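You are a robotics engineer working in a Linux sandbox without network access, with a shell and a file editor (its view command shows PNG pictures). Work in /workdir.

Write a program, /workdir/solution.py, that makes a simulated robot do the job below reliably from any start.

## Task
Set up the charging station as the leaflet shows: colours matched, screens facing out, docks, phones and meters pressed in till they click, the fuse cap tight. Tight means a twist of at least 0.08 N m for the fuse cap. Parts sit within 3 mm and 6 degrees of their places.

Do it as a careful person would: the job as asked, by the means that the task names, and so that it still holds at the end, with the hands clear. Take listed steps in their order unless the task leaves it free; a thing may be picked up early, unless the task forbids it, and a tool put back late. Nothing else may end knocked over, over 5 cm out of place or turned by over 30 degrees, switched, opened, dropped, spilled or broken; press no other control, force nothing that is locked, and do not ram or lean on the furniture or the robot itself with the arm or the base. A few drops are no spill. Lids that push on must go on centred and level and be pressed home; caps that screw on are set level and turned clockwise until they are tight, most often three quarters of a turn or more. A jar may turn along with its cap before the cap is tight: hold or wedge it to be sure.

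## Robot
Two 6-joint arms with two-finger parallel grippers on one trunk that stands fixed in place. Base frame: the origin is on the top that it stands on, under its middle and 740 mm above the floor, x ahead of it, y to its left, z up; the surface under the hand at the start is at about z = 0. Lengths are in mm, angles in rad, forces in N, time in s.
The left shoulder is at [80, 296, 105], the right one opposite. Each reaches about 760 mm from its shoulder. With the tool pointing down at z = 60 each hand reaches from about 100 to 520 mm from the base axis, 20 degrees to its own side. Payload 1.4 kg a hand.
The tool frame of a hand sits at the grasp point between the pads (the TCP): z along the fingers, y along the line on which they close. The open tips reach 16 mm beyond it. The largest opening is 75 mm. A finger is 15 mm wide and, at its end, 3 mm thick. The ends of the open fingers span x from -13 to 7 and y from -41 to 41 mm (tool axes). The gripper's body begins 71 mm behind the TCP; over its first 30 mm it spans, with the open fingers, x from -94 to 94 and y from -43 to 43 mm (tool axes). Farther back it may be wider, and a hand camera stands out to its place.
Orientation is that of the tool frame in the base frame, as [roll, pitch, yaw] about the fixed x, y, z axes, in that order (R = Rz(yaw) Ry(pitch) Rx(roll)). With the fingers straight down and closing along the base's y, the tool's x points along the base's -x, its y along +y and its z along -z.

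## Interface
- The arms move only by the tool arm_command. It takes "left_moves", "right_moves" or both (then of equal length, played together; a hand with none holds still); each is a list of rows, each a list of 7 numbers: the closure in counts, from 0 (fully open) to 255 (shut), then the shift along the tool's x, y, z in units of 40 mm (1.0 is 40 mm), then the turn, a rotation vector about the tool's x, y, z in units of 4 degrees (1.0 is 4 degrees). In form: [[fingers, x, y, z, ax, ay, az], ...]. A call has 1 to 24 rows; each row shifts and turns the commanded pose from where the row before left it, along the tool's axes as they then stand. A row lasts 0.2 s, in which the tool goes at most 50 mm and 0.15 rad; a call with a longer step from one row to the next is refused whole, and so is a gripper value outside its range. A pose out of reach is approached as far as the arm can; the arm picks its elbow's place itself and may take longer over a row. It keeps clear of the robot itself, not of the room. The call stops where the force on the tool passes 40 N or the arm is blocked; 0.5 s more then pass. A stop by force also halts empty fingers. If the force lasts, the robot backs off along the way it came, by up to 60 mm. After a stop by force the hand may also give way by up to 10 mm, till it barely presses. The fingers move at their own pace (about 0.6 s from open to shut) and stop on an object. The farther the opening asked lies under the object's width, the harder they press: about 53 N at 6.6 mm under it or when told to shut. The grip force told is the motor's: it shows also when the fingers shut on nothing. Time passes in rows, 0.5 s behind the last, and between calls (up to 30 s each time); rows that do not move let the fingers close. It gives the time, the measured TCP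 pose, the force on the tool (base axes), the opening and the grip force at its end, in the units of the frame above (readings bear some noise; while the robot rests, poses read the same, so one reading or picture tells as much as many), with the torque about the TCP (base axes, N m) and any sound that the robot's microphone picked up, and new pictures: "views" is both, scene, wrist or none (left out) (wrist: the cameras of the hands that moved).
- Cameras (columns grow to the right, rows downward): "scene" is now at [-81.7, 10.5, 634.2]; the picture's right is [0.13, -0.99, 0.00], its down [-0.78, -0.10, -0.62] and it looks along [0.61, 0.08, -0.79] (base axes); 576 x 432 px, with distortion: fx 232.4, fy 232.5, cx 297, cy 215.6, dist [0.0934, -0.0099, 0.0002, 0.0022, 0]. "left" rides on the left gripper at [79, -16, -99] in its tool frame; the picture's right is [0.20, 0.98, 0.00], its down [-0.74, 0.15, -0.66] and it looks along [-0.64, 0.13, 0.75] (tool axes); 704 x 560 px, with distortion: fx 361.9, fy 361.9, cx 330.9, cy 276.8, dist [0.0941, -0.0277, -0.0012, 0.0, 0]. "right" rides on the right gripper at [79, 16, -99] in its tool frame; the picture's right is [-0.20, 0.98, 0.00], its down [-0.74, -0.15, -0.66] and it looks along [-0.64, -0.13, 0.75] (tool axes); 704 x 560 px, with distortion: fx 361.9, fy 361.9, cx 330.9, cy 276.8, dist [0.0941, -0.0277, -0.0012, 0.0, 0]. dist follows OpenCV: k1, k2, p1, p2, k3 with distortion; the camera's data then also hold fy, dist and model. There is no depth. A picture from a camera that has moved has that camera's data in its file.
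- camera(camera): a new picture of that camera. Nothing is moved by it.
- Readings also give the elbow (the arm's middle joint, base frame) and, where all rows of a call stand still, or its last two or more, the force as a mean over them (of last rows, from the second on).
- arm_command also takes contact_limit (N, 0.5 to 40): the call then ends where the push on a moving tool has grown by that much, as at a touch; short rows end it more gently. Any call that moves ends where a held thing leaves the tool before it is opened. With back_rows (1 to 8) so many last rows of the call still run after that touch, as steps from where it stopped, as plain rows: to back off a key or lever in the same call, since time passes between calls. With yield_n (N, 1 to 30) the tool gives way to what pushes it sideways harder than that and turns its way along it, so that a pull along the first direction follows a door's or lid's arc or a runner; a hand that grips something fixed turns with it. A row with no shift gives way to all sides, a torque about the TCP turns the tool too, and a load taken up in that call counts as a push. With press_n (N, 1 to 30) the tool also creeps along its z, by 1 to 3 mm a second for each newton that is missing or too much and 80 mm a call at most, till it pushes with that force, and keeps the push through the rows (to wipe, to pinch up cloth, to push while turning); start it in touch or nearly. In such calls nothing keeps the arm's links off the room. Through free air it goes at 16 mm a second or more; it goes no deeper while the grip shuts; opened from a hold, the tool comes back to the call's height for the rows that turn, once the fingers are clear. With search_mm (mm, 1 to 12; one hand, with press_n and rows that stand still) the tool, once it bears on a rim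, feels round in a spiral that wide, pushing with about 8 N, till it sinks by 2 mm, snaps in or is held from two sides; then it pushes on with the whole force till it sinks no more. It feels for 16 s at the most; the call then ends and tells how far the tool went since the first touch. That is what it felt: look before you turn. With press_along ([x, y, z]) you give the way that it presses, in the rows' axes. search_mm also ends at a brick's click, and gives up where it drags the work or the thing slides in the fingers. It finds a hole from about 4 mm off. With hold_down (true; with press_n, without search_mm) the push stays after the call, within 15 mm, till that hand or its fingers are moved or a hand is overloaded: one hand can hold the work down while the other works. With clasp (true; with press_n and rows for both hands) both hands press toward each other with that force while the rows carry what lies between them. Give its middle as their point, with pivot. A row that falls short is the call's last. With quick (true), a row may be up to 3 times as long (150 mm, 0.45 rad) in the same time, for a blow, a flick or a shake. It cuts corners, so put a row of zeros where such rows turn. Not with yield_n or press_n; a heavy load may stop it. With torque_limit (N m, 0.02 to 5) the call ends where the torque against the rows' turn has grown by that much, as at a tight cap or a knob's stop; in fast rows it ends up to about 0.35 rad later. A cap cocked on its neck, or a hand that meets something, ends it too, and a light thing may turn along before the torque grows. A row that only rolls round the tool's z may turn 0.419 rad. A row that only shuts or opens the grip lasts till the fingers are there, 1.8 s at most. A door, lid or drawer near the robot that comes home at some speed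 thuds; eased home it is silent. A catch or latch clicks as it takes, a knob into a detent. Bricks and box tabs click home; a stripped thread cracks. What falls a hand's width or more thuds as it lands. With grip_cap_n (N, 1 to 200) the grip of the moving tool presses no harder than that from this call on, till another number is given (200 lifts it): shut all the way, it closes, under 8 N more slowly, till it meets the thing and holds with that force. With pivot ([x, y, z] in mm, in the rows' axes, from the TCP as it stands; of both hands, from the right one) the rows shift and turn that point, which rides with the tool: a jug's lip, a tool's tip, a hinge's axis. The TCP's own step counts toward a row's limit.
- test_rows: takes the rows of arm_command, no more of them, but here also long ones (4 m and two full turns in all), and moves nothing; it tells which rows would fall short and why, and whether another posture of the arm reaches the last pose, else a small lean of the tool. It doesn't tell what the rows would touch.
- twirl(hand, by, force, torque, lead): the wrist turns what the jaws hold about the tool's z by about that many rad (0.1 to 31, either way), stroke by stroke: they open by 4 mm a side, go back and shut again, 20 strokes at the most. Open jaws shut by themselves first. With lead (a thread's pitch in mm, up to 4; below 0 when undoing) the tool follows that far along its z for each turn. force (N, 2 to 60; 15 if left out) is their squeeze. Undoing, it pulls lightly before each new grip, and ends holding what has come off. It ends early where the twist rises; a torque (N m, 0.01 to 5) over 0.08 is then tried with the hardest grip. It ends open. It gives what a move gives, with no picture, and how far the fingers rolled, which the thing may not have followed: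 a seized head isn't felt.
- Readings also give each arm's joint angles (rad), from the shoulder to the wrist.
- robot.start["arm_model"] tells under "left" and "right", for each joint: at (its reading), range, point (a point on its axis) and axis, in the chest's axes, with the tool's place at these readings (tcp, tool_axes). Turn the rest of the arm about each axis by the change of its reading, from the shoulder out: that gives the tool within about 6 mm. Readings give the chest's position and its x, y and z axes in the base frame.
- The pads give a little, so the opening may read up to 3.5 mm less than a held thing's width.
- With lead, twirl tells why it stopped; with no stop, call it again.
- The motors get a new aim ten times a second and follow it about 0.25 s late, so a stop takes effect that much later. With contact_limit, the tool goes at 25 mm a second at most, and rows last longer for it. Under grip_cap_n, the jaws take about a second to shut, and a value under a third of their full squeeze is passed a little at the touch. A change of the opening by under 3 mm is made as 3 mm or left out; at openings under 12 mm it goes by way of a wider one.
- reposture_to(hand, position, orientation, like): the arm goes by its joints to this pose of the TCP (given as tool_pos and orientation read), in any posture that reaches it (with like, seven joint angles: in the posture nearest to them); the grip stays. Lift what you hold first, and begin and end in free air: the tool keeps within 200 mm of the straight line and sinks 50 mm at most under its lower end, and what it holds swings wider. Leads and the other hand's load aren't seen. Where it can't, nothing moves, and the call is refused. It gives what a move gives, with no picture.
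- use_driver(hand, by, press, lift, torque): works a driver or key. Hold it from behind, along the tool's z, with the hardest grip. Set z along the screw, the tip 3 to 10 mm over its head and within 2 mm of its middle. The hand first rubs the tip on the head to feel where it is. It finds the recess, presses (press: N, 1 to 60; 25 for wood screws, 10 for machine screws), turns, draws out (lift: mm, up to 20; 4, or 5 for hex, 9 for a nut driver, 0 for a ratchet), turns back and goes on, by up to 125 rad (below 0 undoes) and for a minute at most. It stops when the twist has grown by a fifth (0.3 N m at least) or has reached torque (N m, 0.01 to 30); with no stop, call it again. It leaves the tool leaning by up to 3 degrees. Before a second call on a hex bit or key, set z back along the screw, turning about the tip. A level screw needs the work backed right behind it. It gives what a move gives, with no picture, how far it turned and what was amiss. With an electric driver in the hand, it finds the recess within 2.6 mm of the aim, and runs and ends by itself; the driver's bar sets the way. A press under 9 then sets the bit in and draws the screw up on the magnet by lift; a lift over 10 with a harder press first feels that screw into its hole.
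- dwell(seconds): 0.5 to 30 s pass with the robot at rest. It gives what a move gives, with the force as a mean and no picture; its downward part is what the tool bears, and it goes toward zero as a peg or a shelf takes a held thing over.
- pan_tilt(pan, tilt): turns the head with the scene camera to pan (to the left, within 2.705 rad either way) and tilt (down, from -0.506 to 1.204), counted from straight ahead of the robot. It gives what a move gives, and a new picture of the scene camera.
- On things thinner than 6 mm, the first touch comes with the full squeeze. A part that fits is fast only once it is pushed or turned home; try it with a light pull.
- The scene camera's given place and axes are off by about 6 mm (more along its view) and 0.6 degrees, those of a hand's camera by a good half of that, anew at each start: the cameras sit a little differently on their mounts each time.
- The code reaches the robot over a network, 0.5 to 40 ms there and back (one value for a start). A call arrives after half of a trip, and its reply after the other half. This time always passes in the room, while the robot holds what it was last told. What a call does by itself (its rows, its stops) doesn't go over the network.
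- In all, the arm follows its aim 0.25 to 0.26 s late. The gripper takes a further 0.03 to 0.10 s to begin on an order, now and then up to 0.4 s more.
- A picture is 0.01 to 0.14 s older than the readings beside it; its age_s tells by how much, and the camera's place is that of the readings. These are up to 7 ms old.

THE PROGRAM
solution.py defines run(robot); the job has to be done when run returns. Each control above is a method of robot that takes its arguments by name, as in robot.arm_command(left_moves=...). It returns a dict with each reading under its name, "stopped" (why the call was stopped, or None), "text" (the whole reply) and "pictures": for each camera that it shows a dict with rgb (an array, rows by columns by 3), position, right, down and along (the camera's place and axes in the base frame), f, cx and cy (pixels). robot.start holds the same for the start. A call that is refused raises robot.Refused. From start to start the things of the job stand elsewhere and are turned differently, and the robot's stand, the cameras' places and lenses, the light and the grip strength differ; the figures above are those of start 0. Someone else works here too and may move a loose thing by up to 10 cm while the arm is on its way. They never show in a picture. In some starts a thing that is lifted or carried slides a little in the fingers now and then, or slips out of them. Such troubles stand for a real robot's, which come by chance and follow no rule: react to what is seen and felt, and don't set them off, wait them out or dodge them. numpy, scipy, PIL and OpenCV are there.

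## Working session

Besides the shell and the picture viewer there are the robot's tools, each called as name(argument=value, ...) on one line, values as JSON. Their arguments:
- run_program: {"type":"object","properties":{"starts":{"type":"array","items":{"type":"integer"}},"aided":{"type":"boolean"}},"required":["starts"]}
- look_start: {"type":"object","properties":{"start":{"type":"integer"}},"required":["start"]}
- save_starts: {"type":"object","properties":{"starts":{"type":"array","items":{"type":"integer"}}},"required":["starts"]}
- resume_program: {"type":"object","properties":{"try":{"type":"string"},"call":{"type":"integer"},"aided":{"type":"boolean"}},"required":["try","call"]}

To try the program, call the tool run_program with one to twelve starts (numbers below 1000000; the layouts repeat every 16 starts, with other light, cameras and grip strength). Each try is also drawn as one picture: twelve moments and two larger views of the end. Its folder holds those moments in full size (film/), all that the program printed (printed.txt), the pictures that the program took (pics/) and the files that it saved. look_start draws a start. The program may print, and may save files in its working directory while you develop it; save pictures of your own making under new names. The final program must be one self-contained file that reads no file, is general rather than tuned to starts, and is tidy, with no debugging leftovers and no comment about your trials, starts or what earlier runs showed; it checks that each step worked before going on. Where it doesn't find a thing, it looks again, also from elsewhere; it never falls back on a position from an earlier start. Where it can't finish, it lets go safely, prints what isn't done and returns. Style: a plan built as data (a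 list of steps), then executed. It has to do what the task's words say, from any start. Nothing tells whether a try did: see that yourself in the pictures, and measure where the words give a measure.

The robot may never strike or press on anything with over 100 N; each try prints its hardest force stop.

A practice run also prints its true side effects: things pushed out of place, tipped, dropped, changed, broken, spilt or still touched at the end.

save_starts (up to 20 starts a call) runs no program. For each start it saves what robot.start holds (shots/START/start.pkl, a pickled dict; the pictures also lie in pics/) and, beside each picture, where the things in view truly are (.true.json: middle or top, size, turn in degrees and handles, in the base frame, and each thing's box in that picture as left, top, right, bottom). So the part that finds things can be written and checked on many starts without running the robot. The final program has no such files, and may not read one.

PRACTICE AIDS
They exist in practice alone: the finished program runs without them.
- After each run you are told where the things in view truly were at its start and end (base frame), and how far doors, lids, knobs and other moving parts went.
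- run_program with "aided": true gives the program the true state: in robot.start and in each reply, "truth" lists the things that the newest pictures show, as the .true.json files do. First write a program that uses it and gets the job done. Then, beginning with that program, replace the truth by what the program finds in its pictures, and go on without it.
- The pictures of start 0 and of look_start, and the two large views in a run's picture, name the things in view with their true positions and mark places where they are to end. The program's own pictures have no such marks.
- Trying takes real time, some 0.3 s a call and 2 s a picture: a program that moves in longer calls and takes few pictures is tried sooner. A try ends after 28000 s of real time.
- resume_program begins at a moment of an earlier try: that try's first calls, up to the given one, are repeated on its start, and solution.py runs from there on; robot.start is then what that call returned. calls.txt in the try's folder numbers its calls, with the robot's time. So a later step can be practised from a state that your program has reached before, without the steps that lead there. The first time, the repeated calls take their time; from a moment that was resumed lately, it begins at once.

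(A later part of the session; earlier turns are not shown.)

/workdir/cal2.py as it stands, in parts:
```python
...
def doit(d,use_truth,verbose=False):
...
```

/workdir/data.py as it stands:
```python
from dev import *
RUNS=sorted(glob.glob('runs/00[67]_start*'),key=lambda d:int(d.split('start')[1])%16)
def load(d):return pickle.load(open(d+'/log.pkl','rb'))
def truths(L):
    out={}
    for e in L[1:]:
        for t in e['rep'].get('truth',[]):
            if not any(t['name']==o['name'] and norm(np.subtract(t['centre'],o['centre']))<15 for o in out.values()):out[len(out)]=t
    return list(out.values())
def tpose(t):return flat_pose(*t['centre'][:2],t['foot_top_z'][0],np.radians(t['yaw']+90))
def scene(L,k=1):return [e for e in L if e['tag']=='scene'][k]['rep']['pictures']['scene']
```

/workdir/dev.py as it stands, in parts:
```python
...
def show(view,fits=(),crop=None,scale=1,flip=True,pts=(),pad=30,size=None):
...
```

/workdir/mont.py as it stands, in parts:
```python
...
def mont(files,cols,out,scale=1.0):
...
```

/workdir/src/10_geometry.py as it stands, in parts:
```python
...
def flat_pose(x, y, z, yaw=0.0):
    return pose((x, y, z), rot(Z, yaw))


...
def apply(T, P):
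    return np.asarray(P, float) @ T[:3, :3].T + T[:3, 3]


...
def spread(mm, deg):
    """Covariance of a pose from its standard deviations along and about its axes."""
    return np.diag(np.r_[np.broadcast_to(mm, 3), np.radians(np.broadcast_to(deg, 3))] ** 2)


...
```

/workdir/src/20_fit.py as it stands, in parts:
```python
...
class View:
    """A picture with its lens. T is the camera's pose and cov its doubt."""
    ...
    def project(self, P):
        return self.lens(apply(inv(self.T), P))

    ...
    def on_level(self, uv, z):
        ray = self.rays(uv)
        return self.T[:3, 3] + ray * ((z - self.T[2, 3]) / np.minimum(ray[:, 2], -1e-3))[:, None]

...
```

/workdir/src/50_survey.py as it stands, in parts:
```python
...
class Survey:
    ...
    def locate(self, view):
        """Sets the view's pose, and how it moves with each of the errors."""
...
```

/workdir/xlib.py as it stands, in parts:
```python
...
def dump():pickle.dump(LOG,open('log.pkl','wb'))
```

View /workdir/v/a.png

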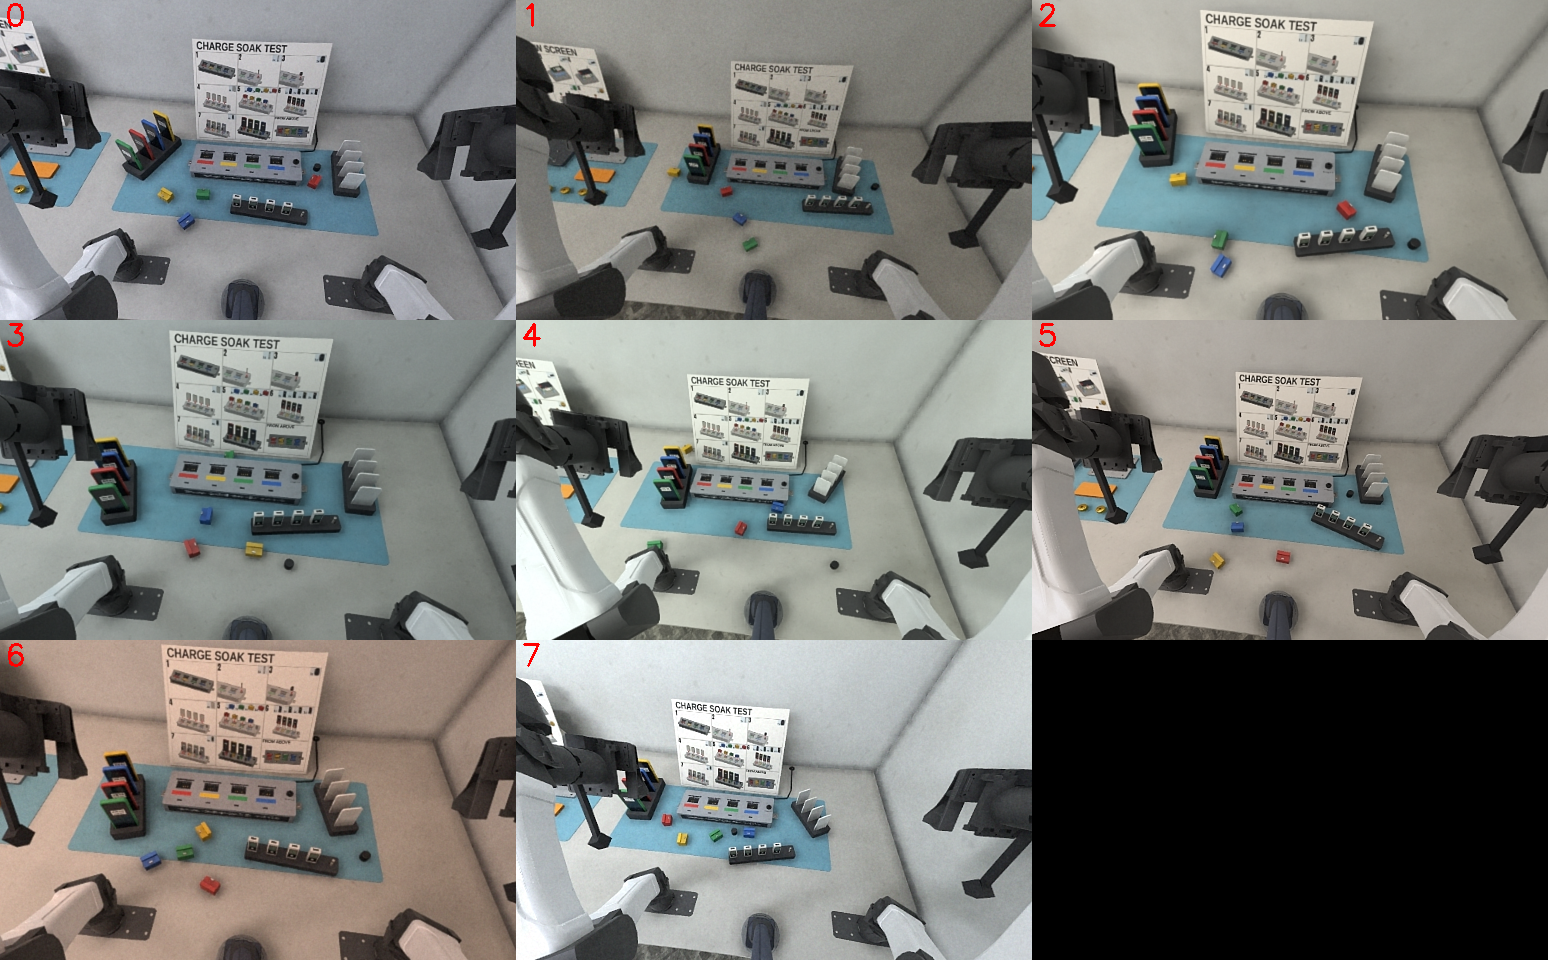

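View /workdir/v/b.png

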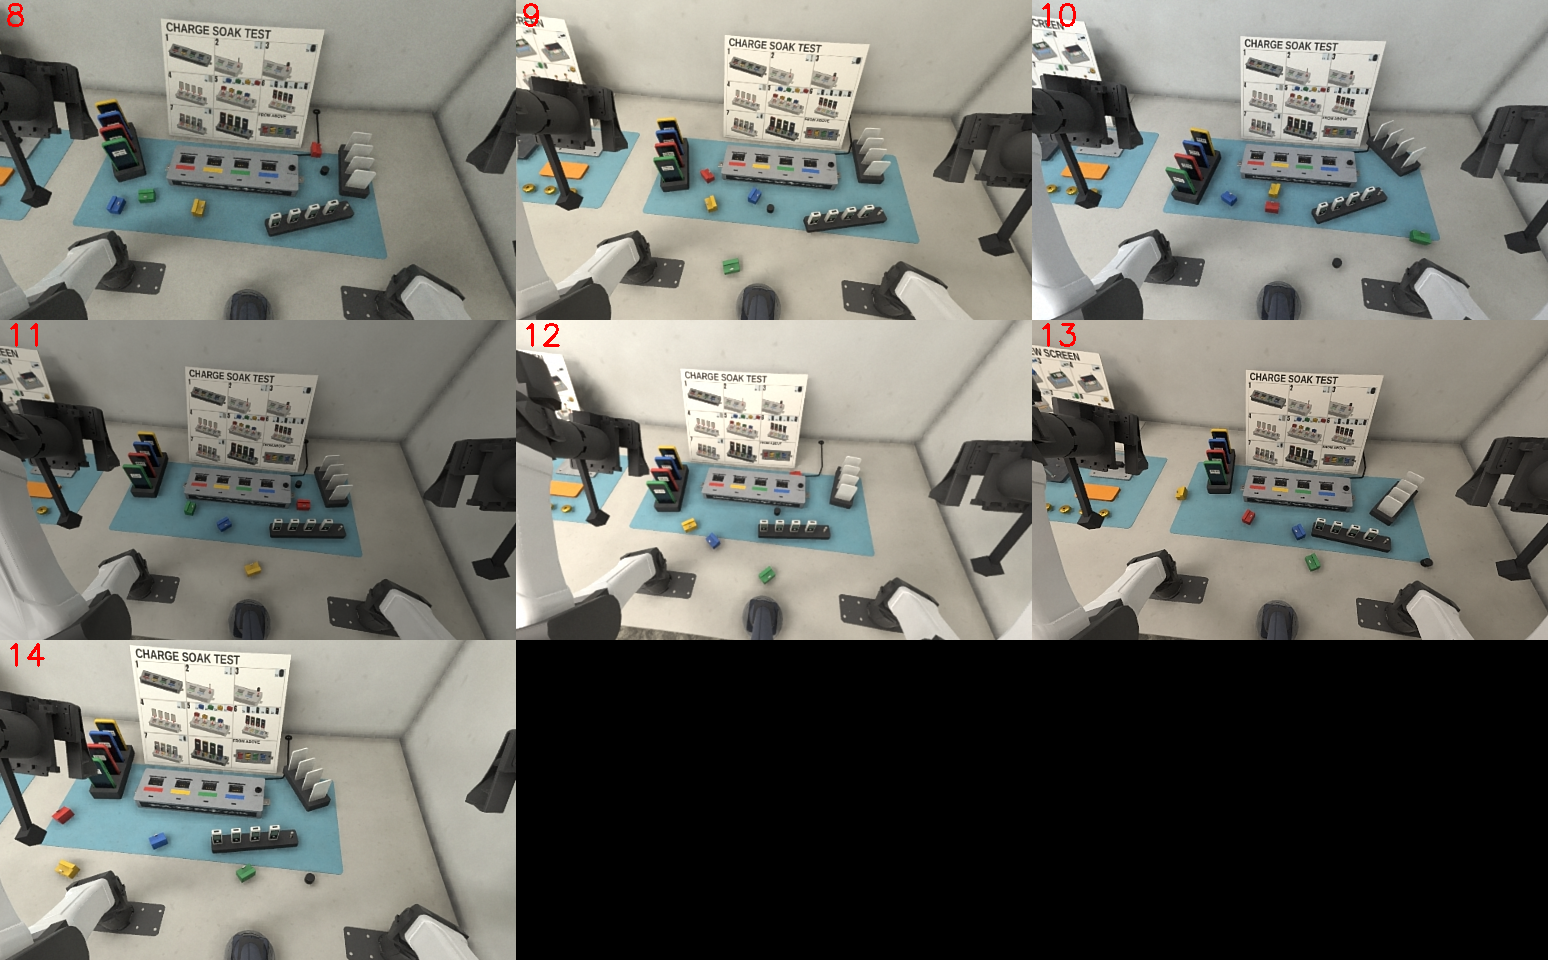

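```bash
cd /workdir && cat > t.py <<'E'
from cal2 import *
out={}
for d in [RUNS[2],RUNS[3],RUNS[8],RUNS[14],RUNS[1]]:
    sv,arms,views=doit(d,True)
    for v in views:sv.locate(v)
    out[d]=(sv.marks[0],[(v.T,v.focus,v.centre,v.dist,v.tag) for v in views])
    if d==RUNS[2]:
        mont([show(v,flip=v.arm is not None) for v in views[:12]],4,'v/a.png',.6)
        cv2.imwrite('v/b.png',show(views[0],flip=False,scale=2.5))
pickle.dump(out,open('t.pkl','wb'))
E
python t.py
```

```text
2 0.88 0.99 0.99 0.88 0.92 0.96 1.00 0.99 0.98 0.97 0.00 0.00 n 22 S [357.8  92.3  36.5] 0.28 rms 0.94 2.9 dock err [ 0.1 -0.1] [0.2 0.1]
3 0.88 0.91 0.92 0.83 0.93 0.98 0.99 0.98 1.00 1.00 0.88 0.00 n 17 S [408.1  92.3  36.6] 0.30 rms 0.89 2.6 dock err [-0.1  0.2] [0.1 0.2]
24 0.89 0.36 -- 0.35 -- 0.22 0.99 0.98 1.00 0.97 0.00 -- n 15 S [358.4  92.8  36.5] 0.11 rms 0.35 1.3 dock err [0. 0.] [0.  0.1]
30 0.90 0.57 -- -- -- 0.37 0.93 0.96 0.94 0.98 1.00 -- n 15 S [408.6 192.8  36.6] 0.10 rms 0.67 1.6 dock err [0.  0.1] [0.  0.2]
1 0.86 0.96 0.93 0.93 0.96 0.95 0.94 1.00 0.00 0.97 0.69 0.00 n 22 S [409.   -7.9  36.6] 0.41 rms 1.12 2.9 dock err [-0.   0.1] [0.1 0.3]
```

View /workdir/v/b.png

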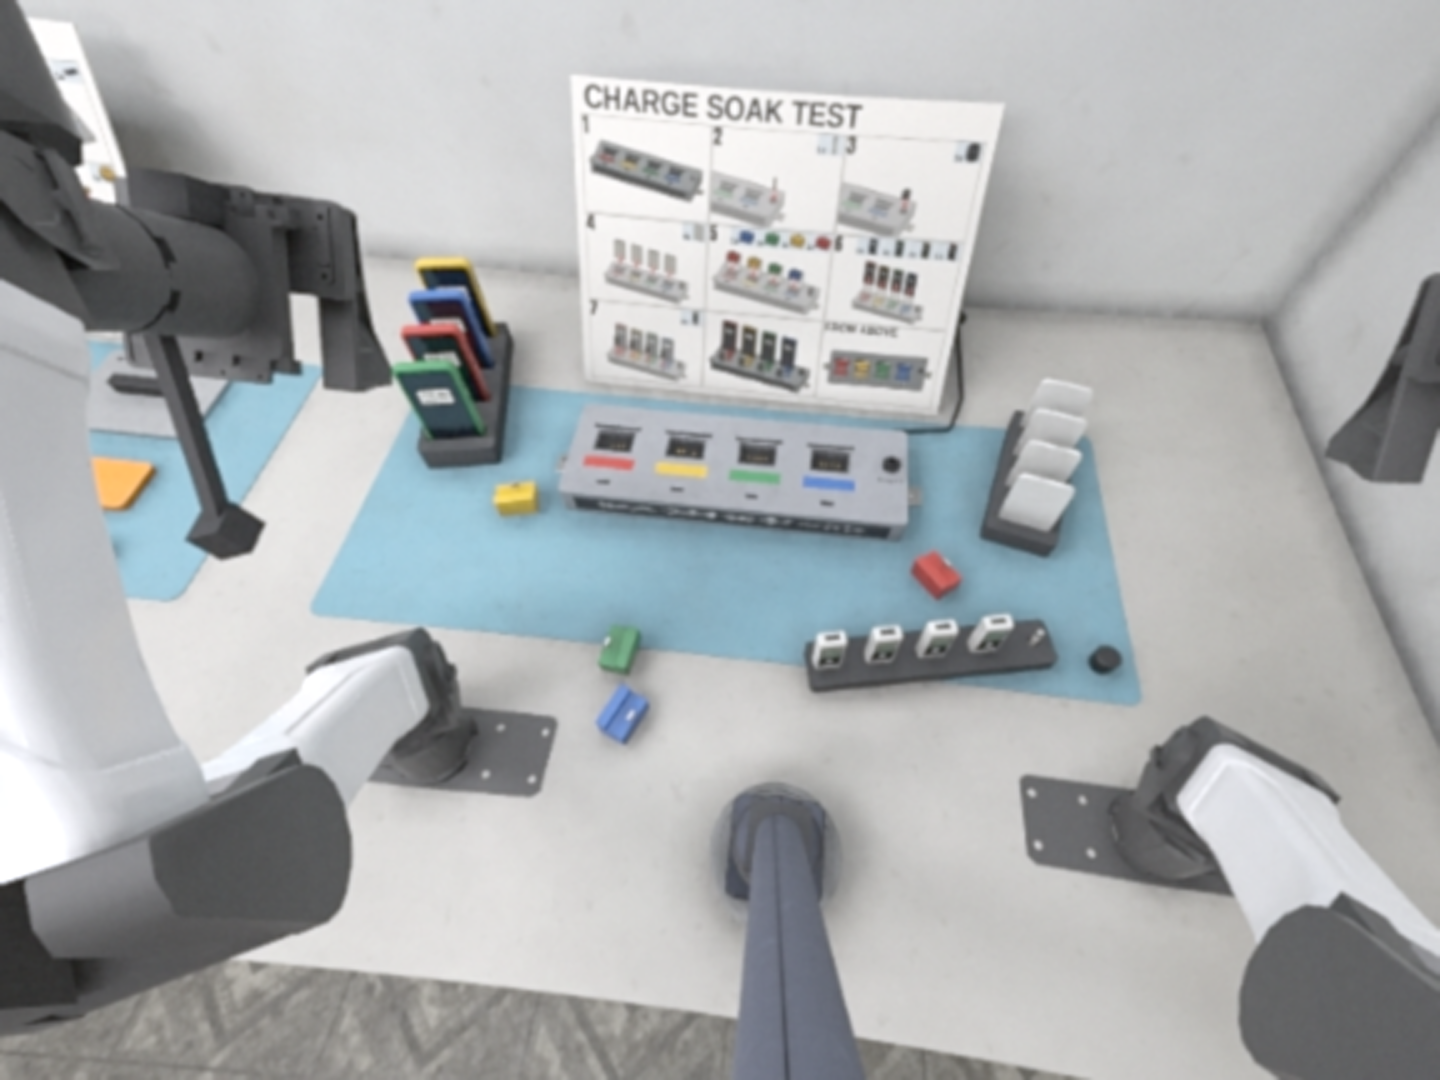

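View /workdir/v/a.png

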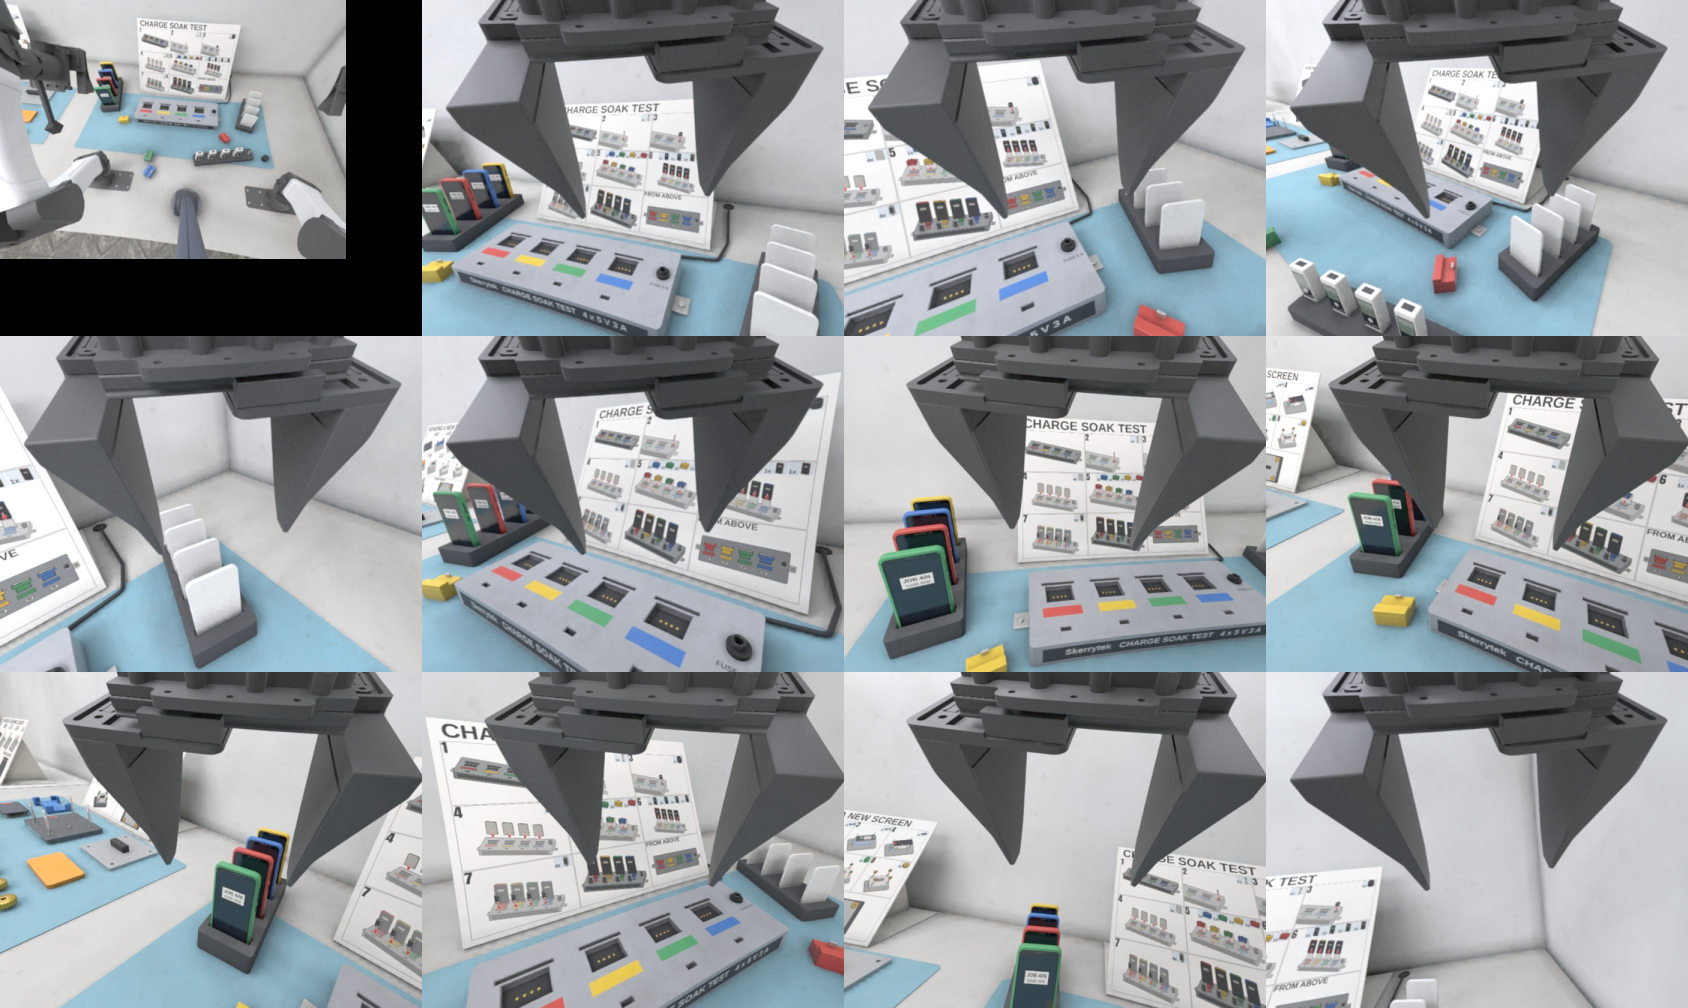

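```bash
cd /workdir && cat > t.py <<'E'
from data import *
from scipy.optimize import least_squares
out=pickle.load(open('t.pkl','rb'))
d=RUNS[2];S,vs=out[d];v=View(scene(load(d)));v.T=vs[0][0]
px=lambda *p:(np.array(p,float)+.5)/2.5-.5
print('BL,BR',apply(inv(S),v.on_level(px((586,382),(940,415)),0)))
print('wall',v.on_level(px((1270,320),(1440,660),(350,255),(980,305)),0))
print('pole',v.on_level(px((778,850),(778,783),(718,850),(838,850)),0),'plate',v.on_level(px((556,715),(540,796),(1020,775),(1030,865)),0))
print('mat',apply(inv(S),v.on_level(px((312,610),(1140,704),(1092,435),(420,385)),0)))
B=v.on_level(px((586,382),(940,415)),0)
def f(x):return (v.project(B+(x[0],0,x[1]))-px((571,75),(1005,102))).ravel()
r=least_squares(f,[60,250]);print(r.x,r.fun)
print('cable',apply(inv(S),v.on_level(px((905,432),(950,430),(960,400),(962,318)),3)))
# other layouts: use the station's pose from the scene picture, draw the leaflet
LAY=pickle.load(open('layouts.pkl','rb'))
Bs=apply(inv(S),B);P=np.r_[Bs,Bs+(r.x[0],0,r.x[1])];print(P)
ims=[]
for d in RUNS:
    v=View(scene(load(d)));S=LAY[d]['S'];S=flat_pose(*S[:2,3],36.4,0)
    f=Fit(v,LABELS+HOUSING,S,spread((12,12,10),1));
    Q=np.concatenate([np.linspace(P[a],P[b],60) for a,b in((0,1),(1,3),(3,2),(2,0))])
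    W=np.r_[np.linspace((200,-500,0),(700,-500,0),50),np.linspace((700,-500,0),(700,500,0),80)]
    ims.append(show(v,flip=False,pts=[v.project(apply(f.T,Q)),v.project(W)],crop=(180,10,576,270)))
mont(ims,4,'v/a.png')
E
python t.py
```

```text
BL,BR [[ 147.48  182.88  -35.82]
 [ 141.95 -243.36  -35.64]]
wall [[ 695.99 -546.3     0.  ]
 [ 249.38 -572.45    0.  ]
 [ 689.84  641.32    0.  ]
 [ 696.94 -204.38    0.  ]]
pole [[  7.53  -5.41   0.  ]
 [ 59.32  -0.81   0.  ]
 [  1.59  43.19   0.  ]
 [ 13.74 -53.86   0.  ]] plate [[  94.92  204.33    0.  ]
 [  25.85  198.91    0.  ]
 [  93.26 -204.9     0.  ]
 [  23.97 -205.08    0.  ]]
mat [[-183.93  372.06  -37.54]
 [-188.64 -405.95  -37.2 ]
 [ 128.14 -410.22  -35.63]
 [ 117.1   376.63  -36.06]]
[160.17 258.26] [ 0.05  0.11  0.09 -0.09]
cable [[ 108.86 -202.42  -32.83]
 [ 117.2  -253.25  -32.76]
 [ 165.14 -266.27  -32.52]
 [ 307.46 -273.77  -31.81]]
[[ 147.48  182.88  -35.82]
 [ 141.95 -243.36  -35.64]
 [ 307.65  182.88  222.45]
 [ 302.12 -243.36  222.62]]
```

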